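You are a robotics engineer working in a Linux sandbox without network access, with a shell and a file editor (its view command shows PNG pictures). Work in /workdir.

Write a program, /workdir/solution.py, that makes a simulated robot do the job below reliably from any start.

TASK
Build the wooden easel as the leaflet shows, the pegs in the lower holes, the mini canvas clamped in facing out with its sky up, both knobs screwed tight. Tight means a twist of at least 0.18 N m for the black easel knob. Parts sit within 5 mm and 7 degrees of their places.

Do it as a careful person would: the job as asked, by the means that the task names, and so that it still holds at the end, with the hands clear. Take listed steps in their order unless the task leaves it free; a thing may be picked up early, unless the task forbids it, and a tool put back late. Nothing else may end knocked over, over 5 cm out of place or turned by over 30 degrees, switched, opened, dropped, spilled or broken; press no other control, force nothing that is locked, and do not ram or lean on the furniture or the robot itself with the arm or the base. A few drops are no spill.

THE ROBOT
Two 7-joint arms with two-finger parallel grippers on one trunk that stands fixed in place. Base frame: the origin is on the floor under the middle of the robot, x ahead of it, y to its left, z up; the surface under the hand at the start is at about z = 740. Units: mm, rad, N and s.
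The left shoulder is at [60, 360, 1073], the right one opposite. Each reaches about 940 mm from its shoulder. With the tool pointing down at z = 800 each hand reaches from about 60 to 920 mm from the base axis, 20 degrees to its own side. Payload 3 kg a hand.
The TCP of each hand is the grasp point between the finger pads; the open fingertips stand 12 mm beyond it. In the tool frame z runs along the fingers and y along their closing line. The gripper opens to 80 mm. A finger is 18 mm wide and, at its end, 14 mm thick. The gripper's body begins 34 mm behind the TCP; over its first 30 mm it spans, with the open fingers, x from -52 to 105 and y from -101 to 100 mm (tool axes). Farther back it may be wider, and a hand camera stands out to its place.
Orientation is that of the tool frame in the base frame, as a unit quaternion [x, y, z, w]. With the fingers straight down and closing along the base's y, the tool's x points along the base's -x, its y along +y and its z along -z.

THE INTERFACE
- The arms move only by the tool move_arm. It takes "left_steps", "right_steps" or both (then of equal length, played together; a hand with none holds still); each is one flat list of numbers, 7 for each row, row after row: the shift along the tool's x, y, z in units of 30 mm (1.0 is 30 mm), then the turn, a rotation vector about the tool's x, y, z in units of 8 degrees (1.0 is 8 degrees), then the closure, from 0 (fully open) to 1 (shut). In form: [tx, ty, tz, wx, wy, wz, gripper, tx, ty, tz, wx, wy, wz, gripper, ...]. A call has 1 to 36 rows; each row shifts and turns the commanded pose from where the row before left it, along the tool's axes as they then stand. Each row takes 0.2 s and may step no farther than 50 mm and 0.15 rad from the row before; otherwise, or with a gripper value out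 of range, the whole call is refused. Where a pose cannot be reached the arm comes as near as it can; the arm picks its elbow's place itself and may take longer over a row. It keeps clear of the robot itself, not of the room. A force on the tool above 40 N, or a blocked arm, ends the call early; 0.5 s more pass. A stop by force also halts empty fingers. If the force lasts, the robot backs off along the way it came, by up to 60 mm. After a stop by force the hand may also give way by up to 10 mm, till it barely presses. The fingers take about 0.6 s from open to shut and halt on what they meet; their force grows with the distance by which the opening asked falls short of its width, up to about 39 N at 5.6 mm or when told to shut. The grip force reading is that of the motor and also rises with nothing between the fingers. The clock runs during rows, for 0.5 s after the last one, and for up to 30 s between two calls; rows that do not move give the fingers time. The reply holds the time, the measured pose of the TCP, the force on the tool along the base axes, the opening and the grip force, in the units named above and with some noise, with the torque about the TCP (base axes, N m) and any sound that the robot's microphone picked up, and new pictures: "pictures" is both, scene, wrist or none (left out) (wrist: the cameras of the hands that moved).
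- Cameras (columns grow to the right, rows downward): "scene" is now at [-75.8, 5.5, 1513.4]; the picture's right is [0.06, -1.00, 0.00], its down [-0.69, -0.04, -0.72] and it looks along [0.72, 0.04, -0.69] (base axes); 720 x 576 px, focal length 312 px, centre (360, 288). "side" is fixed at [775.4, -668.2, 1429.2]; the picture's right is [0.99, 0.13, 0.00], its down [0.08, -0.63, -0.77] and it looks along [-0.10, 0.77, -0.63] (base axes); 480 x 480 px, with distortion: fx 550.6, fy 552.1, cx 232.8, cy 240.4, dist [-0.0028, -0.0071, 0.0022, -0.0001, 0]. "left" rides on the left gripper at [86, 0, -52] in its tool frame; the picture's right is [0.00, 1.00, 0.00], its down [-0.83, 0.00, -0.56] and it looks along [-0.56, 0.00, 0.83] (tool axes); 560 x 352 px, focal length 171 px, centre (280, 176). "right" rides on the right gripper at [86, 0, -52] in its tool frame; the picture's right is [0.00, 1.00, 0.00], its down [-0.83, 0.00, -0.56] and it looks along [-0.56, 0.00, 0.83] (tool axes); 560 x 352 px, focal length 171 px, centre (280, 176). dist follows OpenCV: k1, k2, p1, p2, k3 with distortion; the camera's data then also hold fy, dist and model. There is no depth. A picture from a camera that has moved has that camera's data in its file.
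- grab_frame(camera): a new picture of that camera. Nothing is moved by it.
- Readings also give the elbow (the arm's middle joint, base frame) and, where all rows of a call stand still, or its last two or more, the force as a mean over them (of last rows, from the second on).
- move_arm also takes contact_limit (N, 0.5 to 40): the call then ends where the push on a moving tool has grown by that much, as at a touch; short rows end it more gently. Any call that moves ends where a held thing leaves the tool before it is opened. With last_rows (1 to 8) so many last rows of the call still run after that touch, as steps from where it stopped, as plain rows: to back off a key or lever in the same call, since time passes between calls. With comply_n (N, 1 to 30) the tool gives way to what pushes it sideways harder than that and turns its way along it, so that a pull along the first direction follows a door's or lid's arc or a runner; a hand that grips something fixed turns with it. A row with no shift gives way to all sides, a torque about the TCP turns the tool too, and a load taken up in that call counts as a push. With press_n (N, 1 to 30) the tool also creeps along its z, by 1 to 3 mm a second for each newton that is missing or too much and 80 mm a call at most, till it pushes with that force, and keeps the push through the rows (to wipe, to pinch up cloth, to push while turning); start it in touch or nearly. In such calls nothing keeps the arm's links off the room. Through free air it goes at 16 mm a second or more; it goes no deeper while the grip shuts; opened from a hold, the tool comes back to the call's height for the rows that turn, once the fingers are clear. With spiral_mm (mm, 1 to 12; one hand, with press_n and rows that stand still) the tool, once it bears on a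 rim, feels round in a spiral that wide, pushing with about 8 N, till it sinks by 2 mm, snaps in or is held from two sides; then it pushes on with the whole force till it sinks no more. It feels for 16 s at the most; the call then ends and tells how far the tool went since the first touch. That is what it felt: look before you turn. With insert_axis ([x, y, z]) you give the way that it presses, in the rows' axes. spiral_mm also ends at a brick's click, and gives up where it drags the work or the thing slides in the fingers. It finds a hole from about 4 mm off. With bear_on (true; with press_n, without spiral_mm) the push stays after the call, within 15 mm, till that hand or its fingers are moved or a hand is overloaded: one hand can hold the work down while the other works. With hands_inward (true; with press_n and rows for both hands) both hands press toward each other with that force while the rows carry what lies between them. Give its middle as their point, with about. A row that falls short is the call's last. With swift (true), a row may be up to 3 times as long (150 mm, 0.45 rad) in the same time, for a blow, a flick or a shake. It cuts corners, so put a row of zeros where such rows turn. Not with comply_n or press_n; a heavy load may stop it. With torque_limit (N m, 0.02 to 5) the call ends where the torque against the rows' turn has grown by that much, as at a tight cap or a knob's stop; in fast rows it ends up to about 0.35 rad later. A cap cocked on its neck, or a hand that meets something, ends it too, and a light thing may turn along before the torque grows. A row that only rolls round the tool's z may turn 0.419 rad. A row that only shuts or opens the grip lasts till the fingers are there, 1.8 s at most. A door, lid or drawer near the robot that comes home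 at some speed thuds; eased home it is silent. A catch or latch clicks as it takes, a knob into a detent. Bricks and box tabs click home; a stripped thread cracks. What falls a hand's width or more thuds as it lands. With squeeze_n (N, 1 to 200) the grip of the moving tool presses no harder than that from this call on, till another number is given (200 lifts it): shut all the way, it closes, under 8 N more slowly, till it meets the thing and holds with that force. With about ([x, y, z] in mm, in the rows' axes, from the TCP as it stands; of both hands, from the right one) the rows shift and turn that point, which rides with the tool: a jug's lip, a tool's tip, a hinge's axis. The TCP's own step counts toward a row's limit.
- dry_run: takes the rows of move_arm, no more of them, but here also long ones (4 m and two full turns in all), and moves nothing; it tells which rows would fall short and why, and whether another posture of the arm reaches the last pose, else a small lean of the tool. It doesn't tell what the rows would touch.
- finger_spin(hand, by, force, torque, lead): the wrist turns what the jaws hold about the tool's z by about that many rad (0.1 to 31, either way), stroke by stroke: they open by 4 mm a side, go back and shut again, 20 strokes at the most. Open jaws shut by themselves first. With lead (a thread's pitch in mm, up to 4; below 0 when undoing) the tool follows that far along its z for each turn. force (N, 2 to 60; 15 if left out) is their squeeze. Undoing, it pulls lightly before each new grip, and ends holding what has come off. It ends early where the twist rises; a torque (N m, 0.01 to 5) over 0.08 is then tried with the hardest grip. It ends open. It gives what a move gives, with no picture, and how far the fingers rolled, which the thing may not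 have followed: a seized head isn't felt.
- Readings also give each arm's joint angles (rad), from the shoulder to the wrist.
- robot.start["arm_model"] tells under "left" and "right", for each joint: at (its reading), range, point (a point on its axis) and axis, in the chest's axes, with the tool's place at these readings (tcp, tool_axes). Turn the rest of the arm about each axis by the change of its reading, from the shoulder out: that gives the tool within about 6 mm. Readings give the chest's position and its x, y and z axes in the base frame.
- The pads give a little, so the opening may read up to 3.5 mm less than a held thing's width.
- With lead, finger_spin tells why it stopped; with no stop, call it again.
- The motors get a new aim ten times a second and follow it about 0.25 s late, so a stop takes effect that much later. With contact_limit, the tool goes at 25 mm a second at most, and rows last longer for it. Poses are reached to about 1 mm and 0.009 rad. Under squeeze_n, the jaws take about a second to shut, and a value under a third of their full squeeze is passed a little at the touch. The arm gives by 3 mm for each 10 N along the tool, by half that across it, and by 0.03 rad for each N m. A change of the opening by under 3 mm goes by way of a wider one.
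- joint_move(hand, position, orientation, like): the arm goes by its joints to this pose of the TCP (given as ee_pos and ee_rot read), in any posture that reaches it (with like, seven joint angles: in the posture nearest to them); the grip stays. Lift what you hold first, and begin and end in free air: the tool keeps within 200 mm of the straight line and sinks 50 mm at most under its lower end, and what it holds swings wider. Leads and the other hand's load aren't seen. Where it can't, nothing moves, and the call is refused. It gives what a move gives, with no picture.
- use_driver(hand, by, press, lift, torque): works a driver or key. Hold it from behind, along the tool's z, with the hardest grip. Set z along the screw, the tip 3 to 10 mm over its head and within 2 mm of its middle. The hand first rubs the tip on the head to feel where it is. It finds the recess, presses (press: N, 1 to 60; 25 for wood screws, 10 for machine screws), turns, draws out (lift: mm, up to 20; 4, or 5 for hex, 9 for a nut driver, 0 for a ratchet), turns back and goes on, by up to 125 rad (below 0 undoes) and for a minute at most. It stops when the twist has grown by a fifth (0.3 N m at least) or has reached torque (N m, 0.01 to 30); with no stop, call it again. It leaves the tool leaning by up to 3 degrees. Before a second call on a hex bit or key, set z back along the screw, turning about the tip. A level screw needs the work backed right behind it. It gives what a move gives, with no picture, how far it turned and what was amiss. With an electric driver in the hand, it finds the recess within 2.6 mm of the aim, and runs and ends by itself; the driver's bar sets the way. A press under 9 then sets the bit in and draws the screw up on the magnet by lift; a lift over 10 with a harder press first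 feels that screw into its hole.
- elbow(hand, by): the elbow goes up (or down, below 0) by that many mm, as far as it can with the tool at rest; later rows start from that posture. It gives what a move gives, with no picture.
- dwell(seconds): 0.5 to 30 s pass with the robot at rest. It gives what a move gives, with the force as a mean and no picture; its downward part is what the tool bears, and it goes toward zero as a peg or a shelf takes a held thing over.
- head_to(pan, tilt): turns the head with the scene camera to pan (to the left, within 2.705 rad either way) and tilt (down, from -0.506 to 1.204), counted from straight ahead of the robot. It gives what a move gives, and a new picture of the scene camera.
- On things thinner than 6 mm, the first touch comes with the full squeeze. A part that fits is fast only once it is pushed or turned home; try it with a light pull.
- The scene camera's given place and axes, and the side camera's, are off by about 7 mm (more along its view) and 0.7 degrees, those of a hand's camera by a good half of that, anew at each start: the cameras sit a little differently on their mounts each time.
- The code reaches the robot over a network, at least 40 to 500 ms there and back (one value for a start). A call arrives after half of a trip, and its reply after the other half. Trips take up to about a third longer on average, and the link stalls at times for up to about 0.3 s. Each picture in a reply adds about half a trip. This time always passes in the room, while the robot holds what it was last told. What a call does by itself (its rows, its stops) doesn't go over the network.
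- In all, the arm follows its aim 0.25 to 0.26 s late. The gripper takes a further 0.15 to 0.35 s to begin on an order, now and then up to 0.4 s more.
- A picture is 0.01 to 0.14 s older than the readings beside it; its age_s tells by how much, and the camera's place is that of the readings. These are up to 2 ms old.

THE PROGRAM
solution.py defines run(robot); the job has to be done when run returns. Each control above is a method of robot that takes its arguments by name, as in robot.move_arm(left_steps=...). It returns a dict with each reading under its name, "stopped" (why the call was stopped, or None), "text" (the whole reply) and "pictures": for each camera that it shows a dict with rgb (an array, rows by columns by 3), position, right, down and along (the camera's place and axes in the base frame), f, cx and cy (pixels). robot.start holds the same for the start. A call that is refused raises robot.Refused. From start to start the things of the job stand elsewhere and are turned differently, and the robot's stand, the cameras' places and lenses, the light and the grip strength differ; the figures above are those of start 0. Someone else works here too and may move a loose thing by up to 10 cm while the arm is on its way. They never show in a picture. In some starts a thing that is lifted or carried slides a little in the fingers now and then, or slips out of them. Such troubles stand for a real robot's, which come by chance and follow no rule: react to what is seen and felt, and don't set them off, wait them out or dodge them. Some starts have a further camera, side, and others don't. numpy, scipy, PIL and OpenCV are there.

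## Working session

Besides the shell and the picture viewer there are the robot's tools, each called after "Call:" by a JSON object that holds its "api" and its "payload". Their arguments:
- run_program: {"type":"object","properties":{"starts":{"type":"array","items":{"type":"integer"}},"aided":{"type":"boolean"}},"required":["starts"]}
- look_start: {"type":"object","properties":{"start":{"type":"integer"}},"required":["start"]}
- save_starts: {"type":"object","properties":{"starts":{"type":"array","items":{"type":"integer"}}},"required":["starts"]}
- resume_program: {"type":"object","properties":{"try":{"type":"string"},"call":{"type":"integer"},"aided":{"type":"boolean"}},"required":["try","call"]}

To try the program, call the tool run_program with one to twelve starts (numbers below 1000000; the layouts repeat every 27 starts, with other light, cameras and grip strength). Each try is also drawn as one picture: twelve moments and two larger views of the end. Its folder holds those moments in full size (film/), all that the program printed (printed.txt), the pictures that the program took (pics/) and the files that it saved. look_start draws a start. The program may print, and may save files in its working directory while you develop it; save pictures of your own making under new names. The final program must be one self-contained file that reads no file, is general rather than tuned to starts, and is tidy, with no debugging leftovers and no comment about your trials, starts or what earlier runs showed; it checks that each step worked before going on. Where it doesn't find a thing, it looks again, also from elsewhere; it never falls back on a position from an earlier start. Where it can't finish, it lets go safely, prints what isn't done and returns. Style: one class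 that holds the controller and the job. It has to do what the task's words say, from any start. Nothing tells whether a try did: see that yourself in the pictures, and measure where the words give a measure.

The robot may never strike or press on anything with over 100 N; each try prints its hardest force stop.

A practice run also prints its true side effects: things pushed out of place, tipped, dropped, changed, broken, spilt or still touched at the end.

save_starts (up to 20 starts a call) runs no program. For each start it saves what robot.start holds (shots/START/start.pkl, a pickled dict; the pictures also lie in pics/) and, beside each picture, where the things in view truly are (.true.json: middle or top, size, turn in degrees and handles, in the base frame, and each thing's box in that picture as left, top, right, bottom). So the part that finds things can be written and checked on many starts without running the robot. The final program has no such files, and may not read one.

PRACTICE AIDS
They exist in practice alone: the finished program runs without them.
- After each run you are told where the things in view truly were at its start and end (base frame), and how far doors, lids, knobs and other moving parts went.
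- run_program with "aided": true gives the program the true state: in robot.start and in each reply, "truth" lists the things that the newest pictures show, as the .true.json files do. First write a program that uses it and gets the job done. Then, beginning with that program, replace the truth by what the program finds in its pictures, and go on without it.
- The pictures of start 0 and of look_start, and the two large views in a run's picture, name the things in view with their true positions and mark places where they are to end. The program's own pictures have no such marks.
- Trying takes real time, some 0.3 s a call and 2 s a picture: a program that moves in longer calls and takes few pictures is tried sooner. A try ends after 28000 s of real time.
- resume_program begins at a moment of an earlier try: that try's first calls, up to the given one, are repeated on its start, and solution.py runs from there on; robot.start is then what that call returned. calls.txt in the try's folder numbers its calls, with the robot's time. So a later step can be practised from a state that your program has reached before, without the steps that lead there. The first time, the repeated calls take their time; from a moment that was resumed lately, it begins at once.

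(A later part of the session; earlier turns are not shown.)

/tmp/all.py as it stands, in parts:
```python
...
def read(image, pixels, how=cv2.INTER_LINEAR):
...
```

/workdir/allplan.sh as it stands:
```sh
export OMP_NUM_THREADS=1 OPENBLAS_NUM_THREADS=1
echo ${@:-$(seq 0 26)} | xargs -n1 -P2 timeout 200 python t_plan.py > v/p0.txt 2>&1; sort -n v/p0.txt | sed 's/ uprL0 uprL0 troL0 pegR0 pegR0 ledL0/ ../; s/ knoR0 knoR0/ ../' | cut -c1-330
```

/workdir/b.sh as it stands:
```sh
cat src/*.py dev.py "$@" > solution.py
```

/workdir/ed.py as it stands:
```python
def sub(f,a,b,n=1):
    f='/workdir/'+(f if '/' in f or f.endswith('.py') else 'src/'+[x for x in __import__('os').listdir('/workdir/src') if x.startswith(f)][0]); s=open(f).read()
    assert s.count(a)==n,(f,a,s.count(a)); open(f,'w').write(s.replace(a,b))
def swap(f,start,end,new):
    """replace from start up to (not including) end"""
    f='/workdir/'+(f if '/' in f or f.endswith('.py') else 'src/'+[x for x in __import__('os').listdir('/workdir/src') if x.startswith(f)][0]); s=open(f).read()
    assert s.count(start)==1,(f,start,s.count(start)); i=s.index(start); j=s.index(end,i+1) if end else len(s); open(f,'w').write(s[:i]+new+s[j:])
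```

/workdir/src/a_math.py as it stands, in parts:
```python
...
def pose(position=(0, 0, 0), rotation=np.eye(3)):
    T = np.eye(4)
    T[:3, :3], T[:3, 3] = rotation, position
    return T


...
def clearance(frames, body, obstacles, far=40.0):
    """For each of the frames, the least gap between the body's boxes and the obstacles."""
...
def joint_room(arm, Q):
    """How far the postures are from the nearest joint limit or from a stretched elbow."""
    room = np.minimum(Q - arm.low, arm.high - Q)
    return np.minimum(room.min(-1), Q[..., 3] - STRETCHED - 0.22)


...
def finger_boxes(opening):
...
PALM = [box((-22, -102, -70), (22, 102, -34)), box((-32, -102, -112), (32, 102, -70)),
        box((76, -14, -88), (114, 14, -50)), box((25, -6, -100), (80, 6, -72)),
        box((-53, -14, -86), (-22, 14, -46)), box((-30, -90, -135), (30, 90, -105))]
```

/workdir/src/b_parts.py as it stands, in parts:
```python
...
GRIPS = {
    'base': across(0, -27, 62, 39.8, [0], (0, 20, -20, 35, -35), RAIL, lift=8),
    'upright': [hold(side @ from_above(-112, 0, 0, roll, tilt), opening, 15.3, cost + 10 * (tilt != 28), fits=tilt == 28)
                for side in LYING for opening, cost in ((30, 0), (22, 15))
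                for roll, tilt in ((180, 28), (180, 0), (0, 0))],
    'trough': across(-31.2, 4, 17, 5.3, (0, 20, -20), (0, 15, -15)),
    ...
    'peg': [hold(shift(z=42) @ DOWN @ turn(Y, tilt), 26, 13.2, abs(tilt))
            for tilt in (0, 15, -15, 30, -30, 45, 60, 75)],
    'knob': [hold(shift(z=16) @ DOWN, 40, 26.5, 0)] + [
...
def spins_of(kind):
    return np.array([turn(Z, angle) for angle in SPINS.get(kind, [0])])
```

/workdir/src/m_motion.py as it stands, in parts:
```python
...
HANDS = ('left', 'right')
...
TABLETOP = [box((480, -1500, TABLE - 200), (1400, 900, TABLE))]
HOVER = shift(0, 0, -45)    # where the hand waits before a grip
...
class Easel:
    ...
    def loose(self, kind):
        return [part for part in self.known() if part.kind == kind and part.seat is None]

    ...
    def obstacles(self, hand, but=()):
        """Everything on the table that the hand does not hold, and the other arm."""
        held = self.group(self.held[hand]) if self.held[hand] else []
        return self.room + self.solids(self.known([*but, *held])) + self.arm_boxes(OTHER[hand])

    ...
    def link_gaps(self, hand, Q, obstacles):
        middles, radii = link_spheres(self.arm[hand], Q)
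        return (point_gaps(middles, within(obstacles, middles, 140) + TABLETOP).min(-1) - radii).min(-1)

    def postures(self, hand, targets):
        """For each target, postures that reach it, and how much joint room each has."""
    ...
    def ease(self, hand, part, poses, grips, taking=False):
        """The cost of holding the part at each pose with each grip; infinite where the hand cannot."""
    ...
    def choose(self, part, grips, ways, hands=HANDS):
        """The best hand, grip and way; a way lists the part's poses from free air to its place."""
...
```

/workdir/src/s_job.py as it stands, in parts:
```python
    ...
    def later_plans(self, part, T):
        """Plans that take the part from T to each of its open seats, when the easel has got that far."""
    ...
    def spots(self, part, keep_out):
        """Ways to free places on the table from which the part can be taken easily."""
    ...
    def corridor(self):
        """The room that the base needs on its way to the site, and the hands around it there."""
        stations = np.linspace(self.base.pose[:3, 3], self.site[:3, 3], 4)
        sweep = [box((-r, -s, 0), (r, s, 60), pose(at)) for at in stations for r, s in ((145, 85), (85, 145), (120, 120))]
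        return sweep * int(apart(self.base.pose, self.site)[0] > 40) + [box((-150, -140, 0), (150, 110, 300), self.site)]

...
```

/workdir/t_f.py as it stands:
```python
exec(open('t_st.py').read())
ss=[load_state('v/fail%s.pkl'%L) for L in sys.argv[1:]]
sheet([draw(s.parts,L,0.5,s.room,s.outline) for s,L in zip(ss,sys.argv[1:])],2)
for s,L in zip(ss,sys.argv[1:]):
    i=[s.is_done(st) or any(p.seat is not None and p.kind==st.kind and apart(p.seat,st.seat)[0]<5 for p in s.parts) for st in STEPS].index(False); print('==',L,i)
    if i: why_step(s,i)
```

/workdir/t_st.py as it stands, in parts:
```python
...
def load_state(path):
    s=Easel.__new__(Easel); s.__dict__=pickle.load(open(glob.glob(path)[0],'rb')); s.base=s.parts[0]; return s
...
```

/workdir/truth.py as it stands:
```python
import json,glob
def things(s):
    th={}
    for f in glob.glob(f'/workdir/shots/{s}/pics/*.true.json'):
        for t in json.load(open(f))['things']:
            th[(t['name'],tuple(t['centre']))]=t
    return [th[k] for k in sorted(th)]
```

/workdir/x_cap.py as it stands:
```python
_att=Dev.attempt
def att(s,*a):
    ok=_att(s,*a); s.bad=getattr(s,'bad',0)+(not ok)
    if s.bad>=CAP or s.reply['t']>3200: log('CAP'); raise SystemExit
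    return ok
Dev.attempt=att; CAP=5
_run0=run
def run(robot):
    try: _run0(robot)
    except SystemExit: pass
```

```bash
cd /workdir; cat fake.py; export OMP_NUM_THREADS=1 OPENBLAS_NUM_THREADS=1; time sh allplan.sh 0 7 17 22
```

```text
import pickle
class Fake:
    """kinematics only"""
    class Refused(Exception): pass
    def __init__(s,L):
        s.start=st=pickle.load(open(f'/workdir/shots/{L}/start.pkl','rb')); e=Easel.__new__(Easel); e.held={}; e.note(st); s.block=0
        chest=pose(st['chest position'],np.array(st['chest axes']).T)
        s.arm={h:arm_from_model(st['arm_model'][h],chest) for h in HANDS}; s.q=dict(e.joints); s.T=dict(e.tool); s.w=dict(e.width); s.t=0; s.least=9; s.short=0
    def reply(s):
        o=dict(t=s.t,stopped=None,text='')
        for h in HANDS:
            o.update({h+'_ee_pos':s.T[h][:3,3].copy(),h+'_ee_rot':Rotation.from_matrix(s.T[h][:3,:3]).as_quat(),h+'_joint angles':s.q[h],h+'_grip_width':s.w[h],h+'_ft_force':[0,0,0],h+'_torque':[0,0,0],h+'_finger_force':0})
        return o
    def move_arm(s,left_steps=None,right_steps=None,**k):
        for h,rows in(('left',left_steps),('right',right_steps)):
            if rows:
                for r in np.reshape(rows,(-1,7)):
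                    assert np.linalg.norm(r[:3])*30<=50 and np.radians(np.linalg.norm(r[3:6])*8)<=0.15,r
                    s.T[h]=s.T[h]@twist(np.r_[r[:3]*30,np.radians(r[3:6]*8)]); q,ok=solve(s.arm[h],s.T[h],s.q[h],12); s.q[h]=q[0]; s.w[h]=max(80*(1-r[6]),s.block); s.t+=.2
                    s.short+=not ok[0]; (ok[0] or print('short',h,s.T[h][:3,3],[f.name for f in __import__('traceback').extract_stack()][3:],file=sys.stderr)); s.least=min(s.least,joint_room(s.arm[h],q)[0])
        s.t+=.8; return s.reply()
    def joint_move(s,hand,position,orientation,like=None):
        s.T[hand]=pose(position,Rotation.from_quat(orientation).as_matrix()); s.q[hand]=solve(s.arm[hand],s.T[hand],like)[0][0]; s.t+=3; return s.reply()
0 ok cpu 49 t 857 short 0 room 0.20 uprL0>600,620,89 uprL0>659,620,89 pegR0>600,-380,-90 basLs48>610,20,-89 pegR15>660,-360,-90 .. canR0 claL0 croL53 knoR0 knoL47>600,220,89 knoL0
7 ok cpu 50 t 865 short 0 room -0.01 uprL0>660,579,-180 uprL10>660,520,-180 basL0>609,-10,-89 canR0>540,-280,-90 pegR45>660,-200,-45 canR0>761,-271,-74 .. canR0 claL0 croLp35>816,282,-100 croL0 ..
17 ok cpu 68 t 879 short 0 room -0.04 uprL10>720,600,0 pegR0>720,-300,0 uprLp0>615,194,92 uprL0>720,660,0 basL20>650,40,-89 .. canR67 claL0 croLp80>810,471,-102 croL0 knoR0 knoL43>660,240,-90 knoL0
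22 FAIL no hand gets at a peg @gather_pegs>reach_past_canvas cpu 59 t 175 short 0 room 0.17 uprL0>660,660,89 uprL0>600,660,89 pegL0>570,-220,0 basL20>610,10,-90 canR0>630,-360,0 canR0>775,-204,-69
real	1m59.105s
user	3m39.763s
sys	0m5.111s
```

```bash
cd /workdir; export OMP_NUM_THREADS=1 OPENBLAS_NUM_THREADS=1; cat t_st.py; python t_f.py 22; python - <<'E'
from truth import things
for t in things(22): print(t['name'],t['centre'],t['yaw'],t['tilt'])
E
```

```text
exec(open('load.py').read())
def load_state(path):
    s=Easel.__new__(Easel); s.__dict__=pickle.load(open(glob.glob(path)[0],'rb')); s.base=s.parts[0]; return s
def why(s,h,p,g,poses,spin=0):
    t=s.imagine(); t.opening[h]=t.width[h]=g.opening; at=p.pose@turn(Z,spin)@g.pose
    ok=t.glide(h,[at@HOVER,at,moved(at,g.lift*Z)],p); print('take',ok,t.joints[h],s.ease(h,p,[p.pose@turn(Z,spin),poses[-1]],[g]).ravel())
    if not ok: return
    t.held[h],t.in_tool[h],t.width[h]=p,inverse(g.pose),g.width; T=[P@g.pose for P in poses]; Q,r=t.postures(h,T[:1]); print(' ends',Q[0][r[0]>0].round(1).tolist()[:4],r.max())
    paths=list(t.candidates(h,T[0])); poses,track,poss=t.follow(h,paths,t.joints[h]); 
    _,on,go=t.follow(h,[through(T,30,7)]*len(paths),track[:,-1]); print(' ',poss*1+go*poss)
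    print(' ',[(int(k),int(clearance(poses[k],t.body(h),t.obstacles(h)).min()),int(clearance(poses[k],t.body(h),TABLETOP).min()),int(t.link_gaps(h,np.r_[track[k],on[k]],t.obstacles(h)).min())) for k in np.nonzero(poss&go)[0][:9]])
def why_step(s,i):
    step=STEPS[i]; seat=s.rail()@step.seat; grips=[g for g in GRIPS[step.kind] if g.fits]
    for p in s.loose(step.kind):
        print(p.kind,p.pose[:3,3])
        for h in HANDS:
            a=s.ease(h,p,p.pose@[turn(Z,a) for a in SPINS.get(p.kind,[0])],grips); b=s.ease(h,p,[seat@turn(Z,a) for a in step.turns],grips)
            print(h,'take',a.min(0),'place',b.min(0))
            for k in np.argsort(a.min(0)+b.min(0))[:2]:
                if np.isfinite(a.min(0)+b.min(0))[k]:
                    an=step.turns[b[:,k].argmin()]; why(s,h,p,grips[k],[seat@shift(0,step.aside,step.top+16)@turn(Z,an),seat@turn(Z,an)],list(SPINS.get(p.kind,[0]))[a[:,k].argmin()])
def show(*ss): sheet([draw(s.parts,'',0.6,s.room,s.outline) for s in ss],1)
== 22 0
black canvas cradle [632.0, -417.0, 748.0] -90.0 0
black easel knob [652.0, -298.0, 782.0] -91.0 0
black easel knob [653.0, -250.0, 782.0] -91.0 0
brush trough [606.0, 381.0, 747.0] -89.0 0
canvas ledge [695.0, 369.0, 751.0] -90.0 0
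crown rail [919.0, 308.0, 746.0] -65.0 0
dark canvas clamp [799.0, 333.0, 751.0] 89.0 0
easel base [757.0, 77.0, 770.0] -101.0 0
easel upright [577.0, 115.0, 748.0] 99.0 90
easel upright [628.0, 100.0, 748.0] 90.0 90
fittings block [653.0, -230.0, 760.0] -91.0 0
ledge peg [665.0, -91.0, 764.0] -52.0 0
ledge peg [898.0, 83.0, 764.0] 54.0 0
mini canvas [775.0, -204.0, 815.0] -69.0 0
slotted canvas block [775.0, -204.0, 757.0] -69.0 0
```

View /workdir/v/a.png

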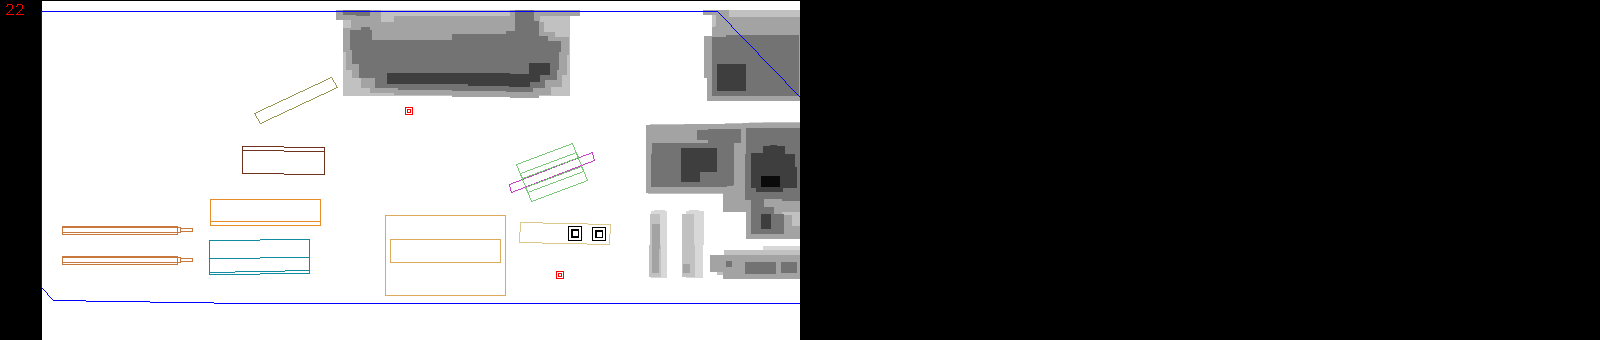

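```bash
cd /workdir; export OMP_NUM_THREADS=1 OPENBLAS_NUM_THREADS=1; cat > t_x.py <<'E'
exec(open('t_st.py').read())
s=load_state('v/fail22.pkl')
for p in s.loose('peg'):
    print(p.pose[:3,3],[(pl.hand,pl.grip.cost) if pl else None for pl in s.later_plans(p,p.pose)])
    for h in HANDS: print(h,s.ease(h,p,p.pose@spins_of('peg'),GRIPS['peg'],True).min(0))
    w=s.spots(p,s.corridor()); print(len(w),[x.poses[-1][:2,3] for x in w[::8]])
    pl=s.choose(p,GRIPS['peg'],w); print(pl and pl.hand)
E
python t_x.py
```

```text
[ 570. -220.  740.] [('left', np.float64(0.0)), ('left', np.float64(0.0))]
left [0. 0. 0. 0. 0. 0. 0. 0.]
right [0. 0. 0. 0. 0. 0. 0. 0.]
32 [array([ 570., -220.]), array([600., 220.]), array([ 570., -320.]), array([660., 200.])]
left
[898.  83. 740.] [None, None]
left [inf inf inf inf inf inf inf inf]
right [inf inf inf inf inf inf inf inf]
32 [array([600., 220.]), array([ 570., -300.]), array([660., 200.]), array([750., 560.])]
None
```

```bash
cd /workdir; export OMP_NUM_THREADS=1 OPENBLAS_NUM_THREADS=1; cat > t_x.py <<'E'
exec(open('t_st.py').read())
np.set_printoptions(precision=2)
s=load_state('v/fail22.pkl')
p=s.loose('peg')[1]
for g,t in zip(GRIPS['peg'],(0, 15, -15, 30, -30, 45, 60, 75)):
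    T=p.pose@spins_of('peg')@g.pose; body=PALM+finger_boxes(g.opening); ob=s.obstacles('left',[p])
    gap=np.min([clearance(T,body,ob,10),clearance(T@HOVER,body,ob,10),8*clearance(T,body,TABLETOP,2)],0)
    Q,room=s.postures('left',T); k=np.argmax(room.max(1)); j=room[k].argmax()
    print(t,'gap',gap.max(),gap[k],clearance(T[k],body,TABLETOP),'room',room.max(),Q[k,j],joint_room(s.arm['left'],Q[k,j]),s.link_gaps('left',Q[k,j][None],ob))
E
python t_x.py
```

```text
0 gap -10.0 -10.0 [30.] room -1.0 [ 0.33  1.57  0.28  0.47 -0.53  1.17 -3.65] -0.22 [32.15]
15 gap -31.23691464714825 -33.99999999999999 [28.08] room -1.0 [ 0.35  1.59  0.12  0.47 -0.2   1.52 -3.65] -0.22 [-11.24]
-15 gap 3.3469596950626226 3.3469596950626226 [28.08] room -1.0 [ 0.27  1.55  0.55  0.51 -0.98  1.04 -3.65] -0.18131449178628703 [48.38]
30 gap -22.189297586372952 -45.21281292110204 [27.11] room -1.0 [ 0.32  1.62  0.21  0.47 -0.14  1.8  -3.65] -0.22 [-41.58]
-30 gap 10.0 10.0 [27.11] room -1.0 [ 0.1   1.61  0.91  0.49 -1.32  0.8  -3.65] -0.19700723164632852 [65.96]
45 gap -2.2548339959390873 -4.3362795525373 [27.15] room 0.1731875605965598 [ 0.32  1.39 -0.03  0.86 -0.16  0.1  -2.92] 0.1731875605965598 [15.39]
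60 gap 10.0 -15.05255888325765 [19.1] room 0.04636552631608701 [0.2  1.43 0.31 0.74 1.24 0.3  1.36] 0.04636552631608701 [14.66]
75 gap 10.0 -18.371412621258983 [2.71] room 0.03980135187974773 [0.16 1.44 0.31 0.73 1.83 0.46 0.79] 0.03980135187974773 [10.19]
```

```bash
cd /workdir; export OMP_NUM_THREADS=1 OPENBLAS_NUM_THREADS=1; python - <<'E'
from ed import *
sub('a_',"STRETCHED - 0.22","STRETCHED - 0.15")
sub('b_',"for tilt in (0, 15, -15, 30, -30, 45, 60, 75)]","for tilt in (0, 15, -15, 30, -30, -40, 45, 55, 65, 75)]")
E
sh b.sh x_log.py x_cap.py; mkdir -p plan_copy; cp -r src plan_copy/; (nice -n 19 sh -c 'sed -i "s/timeout 200/timeout 900/" allplan.sh; sh allplan.sh' > v/allplan.txt 2>&1 &)
```

```text
(no output)
```

Call:
{"api": "run_program", "payload": {"starts": [162,163,164,165,166,167,168,169], "aided": true}}

```text
start 162: the program ran to its end; ended at 1579 s after 673 calls; force stops 0; side effects: none; picture: runs/039_start162/film.png
truly, at the start (base frame, mm): easel base middle [800.0, 64.0, 770.0], turned -90.0 degrees; easel upright middle [559.0, 66.0, 748.0], turned 87.0 degrees; ledge peg middle [731.0, -98.0, 764.0], turned -132.0 degrees; easel upright middle [676.0, 37.0, 748.0], turned 91.0 degrees; ledge peg middle [798.0, -120.0, 764.0], turned -162.0 degrees; brush trough middle [586.0, 340.0, 747.0], turned -89.0 degrees; canvas ledge middle [671.0, 336.0, 751.0], turned -90.0 degrees; dark canvas clamp middle [750.0, 328.0, 751.0], turned 83.0 degrees; crown rail middle [908.0, 277.0, 746.0], turned -53.0 degrees; mini canvas middle [755.0, -250.0, 815.0], turned -110.0 degrees; black easel knob middle [612.0, -234.0, 782.0], turned -64.0 degrees; black easel knob middle [633.0, -277.0, 782.0], turned -64.0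 degrees; fittings block middle [604.0, -216.0, 760.0], turned -64.0 degrees; slotted canvas block middle [755.0, -250.0, 757.0], turned -110.0 degrees; black canvas cradle middle [632.0, -467.0, 748.0], turned -90.0 degrees; black canvas cradle middle [632.0, -537.0, 748.0], turned -90.0 degrees
truly, at the end (base frame, mm): easel base middle [612.0, 20.0, 770.0], turned -90.0 degrees; easel upright middle [641.0, -39.0, 895.0], turned -89.0 degrees; ledge peg middle [624.0, 80.0, 828.0], turned -84.0 degrees; easel upright middle [640.0, 80.0, 895.0], turned -90.0 degrees; ledge peg middle [625.0, -39.0, 829.0], turned -88.0 degrees; brush trough middle [609.0, 20.0, 806.0], turned -90.0 degrees; canvas ledge middle [623.0, 20.0, 847.0], turned -90.0 degrees; dark canvas clamp middle [646.0, 20.0, 981.0], turned -90.0 degrees; crown rail middle [659.0, 20.0, 1005.0], turned -89.0 degrees; mini canvas middle [628.0, 17.0, 915.0], turned -90.0 degrees; black easel knob middle [662.0, -39.0, 1021.0], turned -93.0 degrees; black easel knob middle [662.0, 80.0, 1021.0], turned -121.0 degrees; black canvas cradle middle [632.0, -467.0, 748.0], turned -90.0 degrees; black canvas cradle middle [632.0, -537.0, 748.0], turned -90.0 degrees; fittings block middle [604.0, -216.0, 760.0], turned -64.0 degrees; long molding middle [595.0, -693.0, 757.0], turned -90.0 degrees
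Trouble: the knob is not where it was
The easel is built.

start 163: the program ran to its end; ended at 556 s after 294 calls; force stops 0; side effects: ez base is still touched; picture: runs/039_start163/film.png
truly, at the start (base frame, mm): easel base middle [781.0, -15.0, 770.0], turned -76.0 degrees; easel upright middle [581.0, 3.0, 748.0], turned 95.0 degrees; ledge peg middle [850.0, -177.0, 764.0], turned -3.0 degrees; easel upright middle [639.0, 3.0, 748.0], turned 86.0 degrees; ledge peg middle [691.0, -288.0, 764.0], turned -72.0 degrees; brush trough middle [588.0, 294.0, 747.0], turned 76.0 degrees; canvas ledge middle [690.0, 275.0, 751.0], turned -90.0 degrees; dark canvas clamp middle [772.0, 282.0, 751.0], turned -89.0 degrees; crown rail middle [832.0, 280.0, 746.0], turned -92.0 degrees; mini canvas middle [806.0, -298.0, 815.0], turned -76.0 degrees; black easel knob middle [547.0, -306.0, 782.0], turned -91.0 degrees; black easel knob middle [546.0, -354.0, 782.0], turned -91.0 degrees; fittings block middle [547.0, -286.0, 760.0], turned -91.0 degrees
truly, at the end (base frame, mm): easel base middle [781.0, -15.0, 770.0], turned -76.0 degrees; easel upright middle [678.0, 518.0, 748.0], turned -180.0 degrees; ledge peg middle [850.0, -177.0, 764.0], turned -3.0 degrees; easel upright middle [675.0, 579.0, 748.0], turned 180.0 degrees; ledge peg middle [691.0, -288.0, 764.0], turned -72.0 degrees; brush trough middle [588.0, 294.0, 747.0], turned 76.0 degrees; canvas ledge middle [690.0, 275.0, 751.0], turned -90.0 degrees; dark canvas clamp middle [772.0, 282.0, 751.0], turned -89.0 degrees; crown rail middle [832.0, 280.0, 746.0], turned -92.0 degrees; mini canvas middle [806.0, -298.0, 815.0], turned -76.0 degrees; black easel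 knob middle [547.0, -306.0, 782.0], turned -91.0 degrees; black easel knob middle [546.0, -354.0, 782.0], turned -91.0 degrees; leaflet middle [1047.0, 90.0, 873.0], turned -98.0 degrees; slotted canvas block middle [806.0, -298.0, 757.0], turned -76.0 degrees; fittings block middle [547.0, -286.0, 760.0], turned -91.0 degrees; black canvas cradle middle [632.0, -517.0, 748.0], turned -90.0 degrees
Trouble: the hand meets something on its way to the base
Trouble: the hand meets something on its way to the base
Trouble: the hand meets something on its way to the base
Trouble: the hand meets something on its way to the base
Trouble: the hand meets something on its way to the base

start 164: the program ran to its end; ended at 1348 s after 596 calls; force stops 0; side effects: none; picture: runs/039_start164/film.png
truly, at the start (base frame, mm): easel base middle [777.0, -17.0, 770.0], turned -7.0 degrees; easel upright middle [573.0, 68.0, 748.0], turned 88.0 degrees; ledge peg middle [669.0, -202.0, 764.0], turned 76.0 degrees; easel upright middle [620.0, -6.0, 748.0], turned 87.0 degrees; ledge peg middle [836.0, -141.0, 764.0], turned 123.0 degrees; brush trough middle [608.0, 369.0, 747.0], turned -94.0 degrees; canvas ledge middle [695.0, 217.0, 751.0], turned -90.0 degrees; dark canvas clamp middle [784.0, 244.0, 751.0], turned -86.0 degrees; crown rail middle [900.0, 222.0, 746.0], turned -55.0 degrees; mini canvas middle [797.0, -249.0, 815.0], turned -123.0 degrees; black easel knob middle [616.0, -313.0, 782.0], turned -86.0 degrees; black easel knob middle [619.0, -361.0, 782.0], turned -86.0 degrees; fittings block middle [614.0, -293.0, 760.0], turned -86.0 degrees; slotted canvas block middle [797.0, -249.0, 757.0], turned -123.0 degrees; black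 canvas cradle middle [632.0, -517.0, 748.0], turned -90.0 degrees
truly, at the end (base frame, mm): easel base middle [609.0, -43.0, 770.0], turned -90.0 degrees; easel upright middle [638.0, -103.0, 895.0], turned -90.0 degrees; ledge peg middle [623.0, 16.0, 829.0], turned -119.0 degrees; easel upright middle [639.0, 16.0, 895.0], turned -90.0 degrees; ledge peg middle [622.0, -103.0, 829.0], turned 99.0 degrees; brush trough middle [607.0, -44.0, 806.0], turned -90.0 degrees; canvas ledge middle [621.0, -43.0, 847.0], turned -90.0 degrees; dark canvas clamp middle [644.0, -44.0, 981.0], turned -90.0 degrees; crown rail middle [658.0, -43.0, 1005.0], turned -90.0 degrees; mini canvas middle [626.0, -43.0, 915.0], turned -90.0 degrees; black easel knob middle [660.0, -103.0, 1021.0], turned -86.0 degrees; black easel knob middle [661.0, 16.0, 1021.0], turned -135.0 degrees; fittings block middle [615.0, -294.0, 760.0], turned -86.0 degrees; black canvas cradle middle [632.0, -517.0, 748.0], turned -90.0 degrees; black canvas cradle middle [632.0, -587.0, 748.0], turned -90.0 degrees
The easel is built.

start 165: the program ran to its end; ended at 1568 s after 647 calls; force stops 0; side effects: none; picture: runs/039_start165/film.png
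truly, at the start (base frame, mm): easel base middle [778.0, -4.0, 770.0], turned 77.0 degrees; easel upright middle [576.0, -18.0, 748.0], turned 98.0 degrees; ledge peg middle [548.0, -209.0, 764.0], turned 82.0 degrees; easel upright middle [645.0, -15.0, 748.0], turned 89.0 degrees; ledge peg middle [650.0, -184.0, 764.0], turned -1.0 degrees; brush trough middle [585.0, 405.0, 747.0], turned -75.0 degrees; canvas ledge middle [698.0, 289.0, 751.0], turned -88.0 degrees; dark canvas clamp middle [820.0, 254.0, 751.0], turned -82.0 degrees; crown rail middle [892.0, 276.0, 746.0], turned 91.0 degrees; mini canvas middle [737.0, -315.0, 815.0], turned -63.0 degrees; black easel knob middle [615.0, -323.0, 782.0], turned -84.0 degrees; black easel knob middle [620.0, -371.0, 782.0], turned -84.0 degrees; fittings block middle [613.0, -303.0, 760.0], turned -84.0 degrees; slotted canvas block middle [737.0, -315.0, 757.0], turned -63.0 degrees; black canvas cradle middle [632.0, -517.0, 748.0], turned -90.0 degrees
truly, at the end (base frame, mm): easel base middle [609.0, -10.0, 770.0], turned -90.0 degrees; easel upright middle [639.0, -69.0, 895.0], turned -90.0 degrees; ledge peg middle [623.0, 50.0, 829.0], turned -94.0 degrees; easel upright middle [639.0, 50.0, 895.0], turned -90.0 degrees; ledge peg middle [623.0, -69.0, 829.0], turned 86.0 degrees; brush trough middle [607.0, -10.0, 806.0], turned -90.0 degrees; canvas ledge middle [621.0, -10.0, 847.0], turned -90.0 degrees; dark canvas clamp middle [645.0, -10.0, 981.0], turned -90.0 degrees; crown rail middle [659.0, -10.0, 1005.0], turned 91.0 degrees; mini canvas middle [626.0, -10.0, 915.0], turned -90.0 degrees; black easel knob middle [661.0, -69.0, 1021.0], turned -112.0 degrees; black easel knob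 middle [661.0, 50.0, 1021.0], turned 132.0 degrees; fittings block middle [612.0, -303.0, 760.0], turned -84.0 degrees; black canvas cradle middle [632.0, -517.0, 748.0], turned -90.0 degrees; black canvas cradle middle [632.0, -587.0, 748.0], turned -90.0 degrees
Trouble: the peg does not lie in the fingers as it should
The easel is built.

start 166: the program ran to its end; ended at 1112 s after 556 calls; force stops 0; side effects: none; picture: runs/039_start166/film.png
truly, at the start (base frame, mm): easel base middle [754.0, 5.0, 770.0], turned -98.0 degrees; easel upright middle [591.0, 20.0, 748.0], turned 91.0 degrees; ledge peg middle [745.0, -166.0, 764.0], turned -158.0 degrees; easel upright middle [628.0, 0.0, 748.0], turned 90.0 degrees; ledge peg middle [904.0, -90.0, 764.0], turned -46.0 degrees; brush trough middle [589.0, 270.0, 747.0], turned 97.0 degrees; canvas ledge middle [699.0, 293.0, 751.0], turned -86.0 degrees; dark canvas clamp middle [797.0, 282.0, 751.0], turned -83.0 degrees; crown rail middle [904.0, 203.0, 746.0], turned 88.0 degrees; mini canvas middle [864.0, -299.0, 815.0], turned -65.0 degrees; black easel knob middle [649.0, -324.0, 782.0], turned -55.0 degrees; black easel knob middle [676.0, -364.0, 782.0], turned -55.0 degrees; fittings block middle [637.0, -308.0, 760.0], turned -55.0 degrees; slotted canvas block middle [864.0, -299.0, 757.0], turned -65.0 degrees; black canvas cradle middle [632.0, -517.0, 748.0], turned -90.0 degrees
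truly, at the end (base frame, mm): easel base middle [610.0, -8.0, 770.0], turned -90.0 degrees; easel upright middle [639.0, 52.0, 895.0], turned -90.0 degrees; ledge peg middle [729.0, -159.0, 747.0], turned -160.0 degrees; easel upright middle [640.0, -66.0, 895.0], turned -90.0 degrees; ledge peg middle [623.0, -68.0, 829.0], turned 94.0 degrees; brush trough middle [608.0, -8.0, 806.0], turned -90.0 degrees; canvas ledge middle [699.0, 293.0, 751.0], turned -86.0 degrees; dark canvas clamp middle [797.0, 282.0, 751.0], turned -83.0 degrees; crown rail middle [904.0, 203.0, 746.0], turned 88.0 degrees; mini canvas middle [864.0, -299.0, 815.0], turned -65.0 degrees; black easel knob middle [649.0, -324.0, 782.0], turned -55.0 degrees; black easel knob middle [676.0, -364.0, 782.0], turned -55.0 degrees; black canvas cradle middle [632.0, -517.0, 748.0], turned -90.0 degrees; fittings block middle [637.0, -308.0, 760.0], turned -55.0 degrees; black canvas cradle middle [632.0, -587.0, 748.0], turned -90.0 degrees
Trouble: the upright slipped out of the fingers
Trouble: the base is not where it was
Trouble: the base is not where it was
Trouble: the peg slipped out of the fingers
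Trouble: the peg is not to be seen

start 167: the program ran to its end; ended at 2224 s after 951 calls; force stops 0; side effects: none; picture: runs/039_start167/film.png
truly, at the start (base frame, mm): easel base middle [794.0, 25.0, 770.0], turned 88.0 degrees; easel upright middle [576.0, 27.0, 748.0], turned 89.0 degrees; ledge peg middle [584.0, -152.0, 764.0], turned -68.0 degrees; easel upright middle [632.0, 12.0, 748.0], turned 91.0 degrees; ledge peg middle [533.0, -88.0, 764.0], turned -13.0 degrees; brush trough middle [592.0, 309.0, 747.0], turned -81.0 degrees; canvas ledge middle [688.0, 286.0, 751.0], turned -92.0 degrees; dark canvas clamp middle [781.0, 300.0, 751.0], turned -82.0 degrees; crown rail middle [883.0, 356.0, 746.0], turned -90.0 degrees; mini canvas middle [786.0, -275.0, 815.0], turned -53.0 degrees; black easel knob middle [650.0, -311.0, 782.0], turned -88.0 degrees; black easel knob middle [652.0, -359.0, 782.0], turned -88.0 degrees; fittings block middle [649.0, -291.0, 760.0], turned -88.0 degrees; slotted canvas block middle [786.0, -275.0, 757.0], turned -53.0 degrees
truly, at the end (base frame, mm): easel base middle [608.0, -10.0, 770.0], turned -91.0 degrees; easel upright middle [637.0, 50.0, 895.0], turned -93.0 degrees; ledge peg middle [621.0, -70.0, 828.0], turned 90.0 degrees; easel upright middle [636.0, -70.0, 895.0], turned -91.0 degrees; ledge peg middle [621.0, 51.0, 829.0], turned 110.0 degrees; brush trough middle [606.0, -10.0, 806.0], turned -90.0 degrees; canvas ledge middle [619.0, -10.0, 847.0], turned -90.0 degrees; dark canvas clamp middle [640.0, -10.0, 981.0], turned -90.0 degrees; crown rail middle [655.0, -9.0, 1006.0], turned 90.0 degrees; mini canvas middle [622.0, -12.0, 915.0], turned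 -90.0 degrees; black easel knob middle [656.0, 49.0, 1022.0], turned 124.0 degrees; black easel knob middle [656.0, -70.0, 1022.0], turned -143.0 degrees; black canvas cradle middle [632.0, -517.0, 748.0], turned -90.0 degrees; fittings block middle [649.0, -291.0, 760.0], turned -88.0 degrees; black canvas cradle middle [632.0, -587.0, 748.0], turned -90.0 degrees
Trouble: the upright is not where it was
Trouble: the upright slipped out of the fingers
Trouble: the clamp does not go in
Trouble: the crown slipped out of the fingers
The easel is built.

start 168: the program ran to its end; ended at 1694 s after 720 calls; force stops 0; side effects: none; picture: runs/039_start168/film.png
truly, at the start (base frame, mm): easel base middle [795.0, 28.0, 770.0], turned 91.0 degrees; easel upright middle [575.0, 24.0, 748.0], turned 99.0 degrees; ledge peg middle [773.0, -164.0, 764.0], turned -67.0 degrees; easel upright middle [628.0, 0.0, 748.0], turned 90.0 degrees; ledge peg middle [720.0, -134.0, 764.0], turned -174.0 degrees; brush trough middle [617.0, 289.0, 747.0], turned 88.0 degrees; canvas ledge middle [707.0, 285.0, 751.0], turned -91.0 degrees; dark canvas clamp middle [778.0, 270.0, 751.0], turned -90.0 degrees; crown rail middle [858.0, 294.0, 746.0], turned 100.0 degrees; mini canvas middle [795.0, -309.0, 815.0], turned -103.0 degrees; black easel knob middle [625.0, -336.0, 782.0], turned -61.0 degrees; black easel knob middle [649.0, -378.0, 782.0], turned -61.0 degrees; fittings block middle [616.0, -318.0, 760.0], turned -61.0 degrees; slotted canvas block middle [795.0, -309.0, 757.0], turned -103.0 degrees; black canvas cradle middle [632.0, -517.0, 748.0], turned -90.0 degrees
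truly, at the end (base frame, mm): easel base middle [611.0, -8.0, 770.0], turned -91.0 degrees; easel upright middle [640.0, 51.0, 895.0], turned -92.0 degrees; ledge peg middle [620.0, 52.0, 829.0], turned -70.0 degrees; easel upright middle [639.0, -68.0, 895.0], turned -90.0 degrees; ledge peg middle [620.0, -67.0, 829.0], turned 64.0 degrees; brush trough middle [608.0, -8.0, 806.0], turned -91.0 degrees; canvas ledge middle [622.0, -8.0, 847.0], turned -91.0 degrees; dark canvas clamp middle [644.0, -9.0, 981.0], turned -91.0 degrees; crown rail middle [658.0, -8.0, 1006.0], turned 90.0 degrees; mini canvas middle [626.0, -8.0, 915.0], turned -91.0 degrees; black easel knob middle [661.0, 51.0, 1021.0], turned -113.0 degrees; black easel knob middle [660.0, -68.0, 1021.0], turned -55.0 degrees; fittings block middle [616.0, -318.0, 760.0], turned -61.0 degrees; black canvas cradle middle [632.0, -517.0, 748.0], turned -90.0 degrees; black canvas cradle middle [632.0, -587.0, 748.0], turned -90.0 degrees
Trouble: the upright is not where it was
Trouble: the canvas is not where it was
The easel is built.

start 169: the program ran to its end; ended at 1672 s after 681 calls; force stops 0; side effects: none; picture: runs/039_start169/film.png
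truly, at the start (base frame, mm): easel base middle [787.0, -18.0, 770.0], turned 59.0 degrees; easel upright middle [550.0, -63.0, 748.0], turned 93.0 degrees; ledge peg middle [940.0, -242.0, 764.0], turned -116.0 degrees; easel upright middle [607.0, -83.0, 748.0], turned 93.0 degrees; ledge peg middle [680.0, -268.0, 764.0], turned 164.0 degrees; brush trough middle [577.0, 255.0, 747.0], turned -82.0 degrees; canvas ledge middle [690.0, 308.0, 751.0], turned -81.0 degrees; dark canvas clamp middle [786.0, 254.0, 751.0], turned -96.0 degrees; crown rail middle [903.0, 232.0, 746.0], turned -100.0 degrees; mini canvas middle [761.0, -271.0, 815.0], turned -74.0 degrees; black easel knob middle [617.0, -347.0, 782.0], turned -97.0 degrees; black easel knob middle [611.0, -394.0, 782.0], turned -97.0 degrees; fittings block middle [619.0, -327.0, 760.0], turned -97.0 degrees; slotted canvas block middle [761.0, -271.0, 757.0], turned -74.0 degrees; black canvas cradle middle [632.0, -517.0, 748.0], turned -90.0 degrees; black canvas cradle middle [632.0, -587.0, 748.0], turned -90.0 degrees
truly, at the end (base frame, mm): easel base middle [610.0, -11.0, 770.0], turned -90.0 degrees; easel upright middle [638.0, 49.0, 895.0], turned -91.0 degrees; ledge peg middle [623.0, 49.0, 829.0], turned -94.0 degrees; easel upright middle [639.0, -70.0, 895.0], turned -90.0 degrees; ledge peg middle [621.0, -70.0, 829.0], turned -65.0 degrees; brush trough middle [608.0, -11.0, 806.0], turned -90.0 degrees; canvas ledge middle [621.0, -11.0, 847.0], turned -90.0 degrees; dark canvas clamp middle [644.0, -10.0, 981.0], turned -90.0 degrees; crown rail middle [658.0, -11.0, 1005.0], turned 90.0 degrees; mini canvas middle [625.0, -11.0, 915.0], turned -90.0 degrees; black easel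 knob middle [660.0, -70.0, 1021.0], turned -152.0 degrees; black easel knob middle [660.0, 49.0, 1021.0], turned 59.0 degrees; fittings block middle [619.0, -327.0, 760.0], turned -97.0 degrees; black canvas cradle middle [632.0, -517.0, 748.0], turned -90.0 degrees; black canvas cradle middle [632.0, -587.0, 748.0], turned -90.0 degrees
Trouble: the canvas does not reach the table
The easel is built.
```

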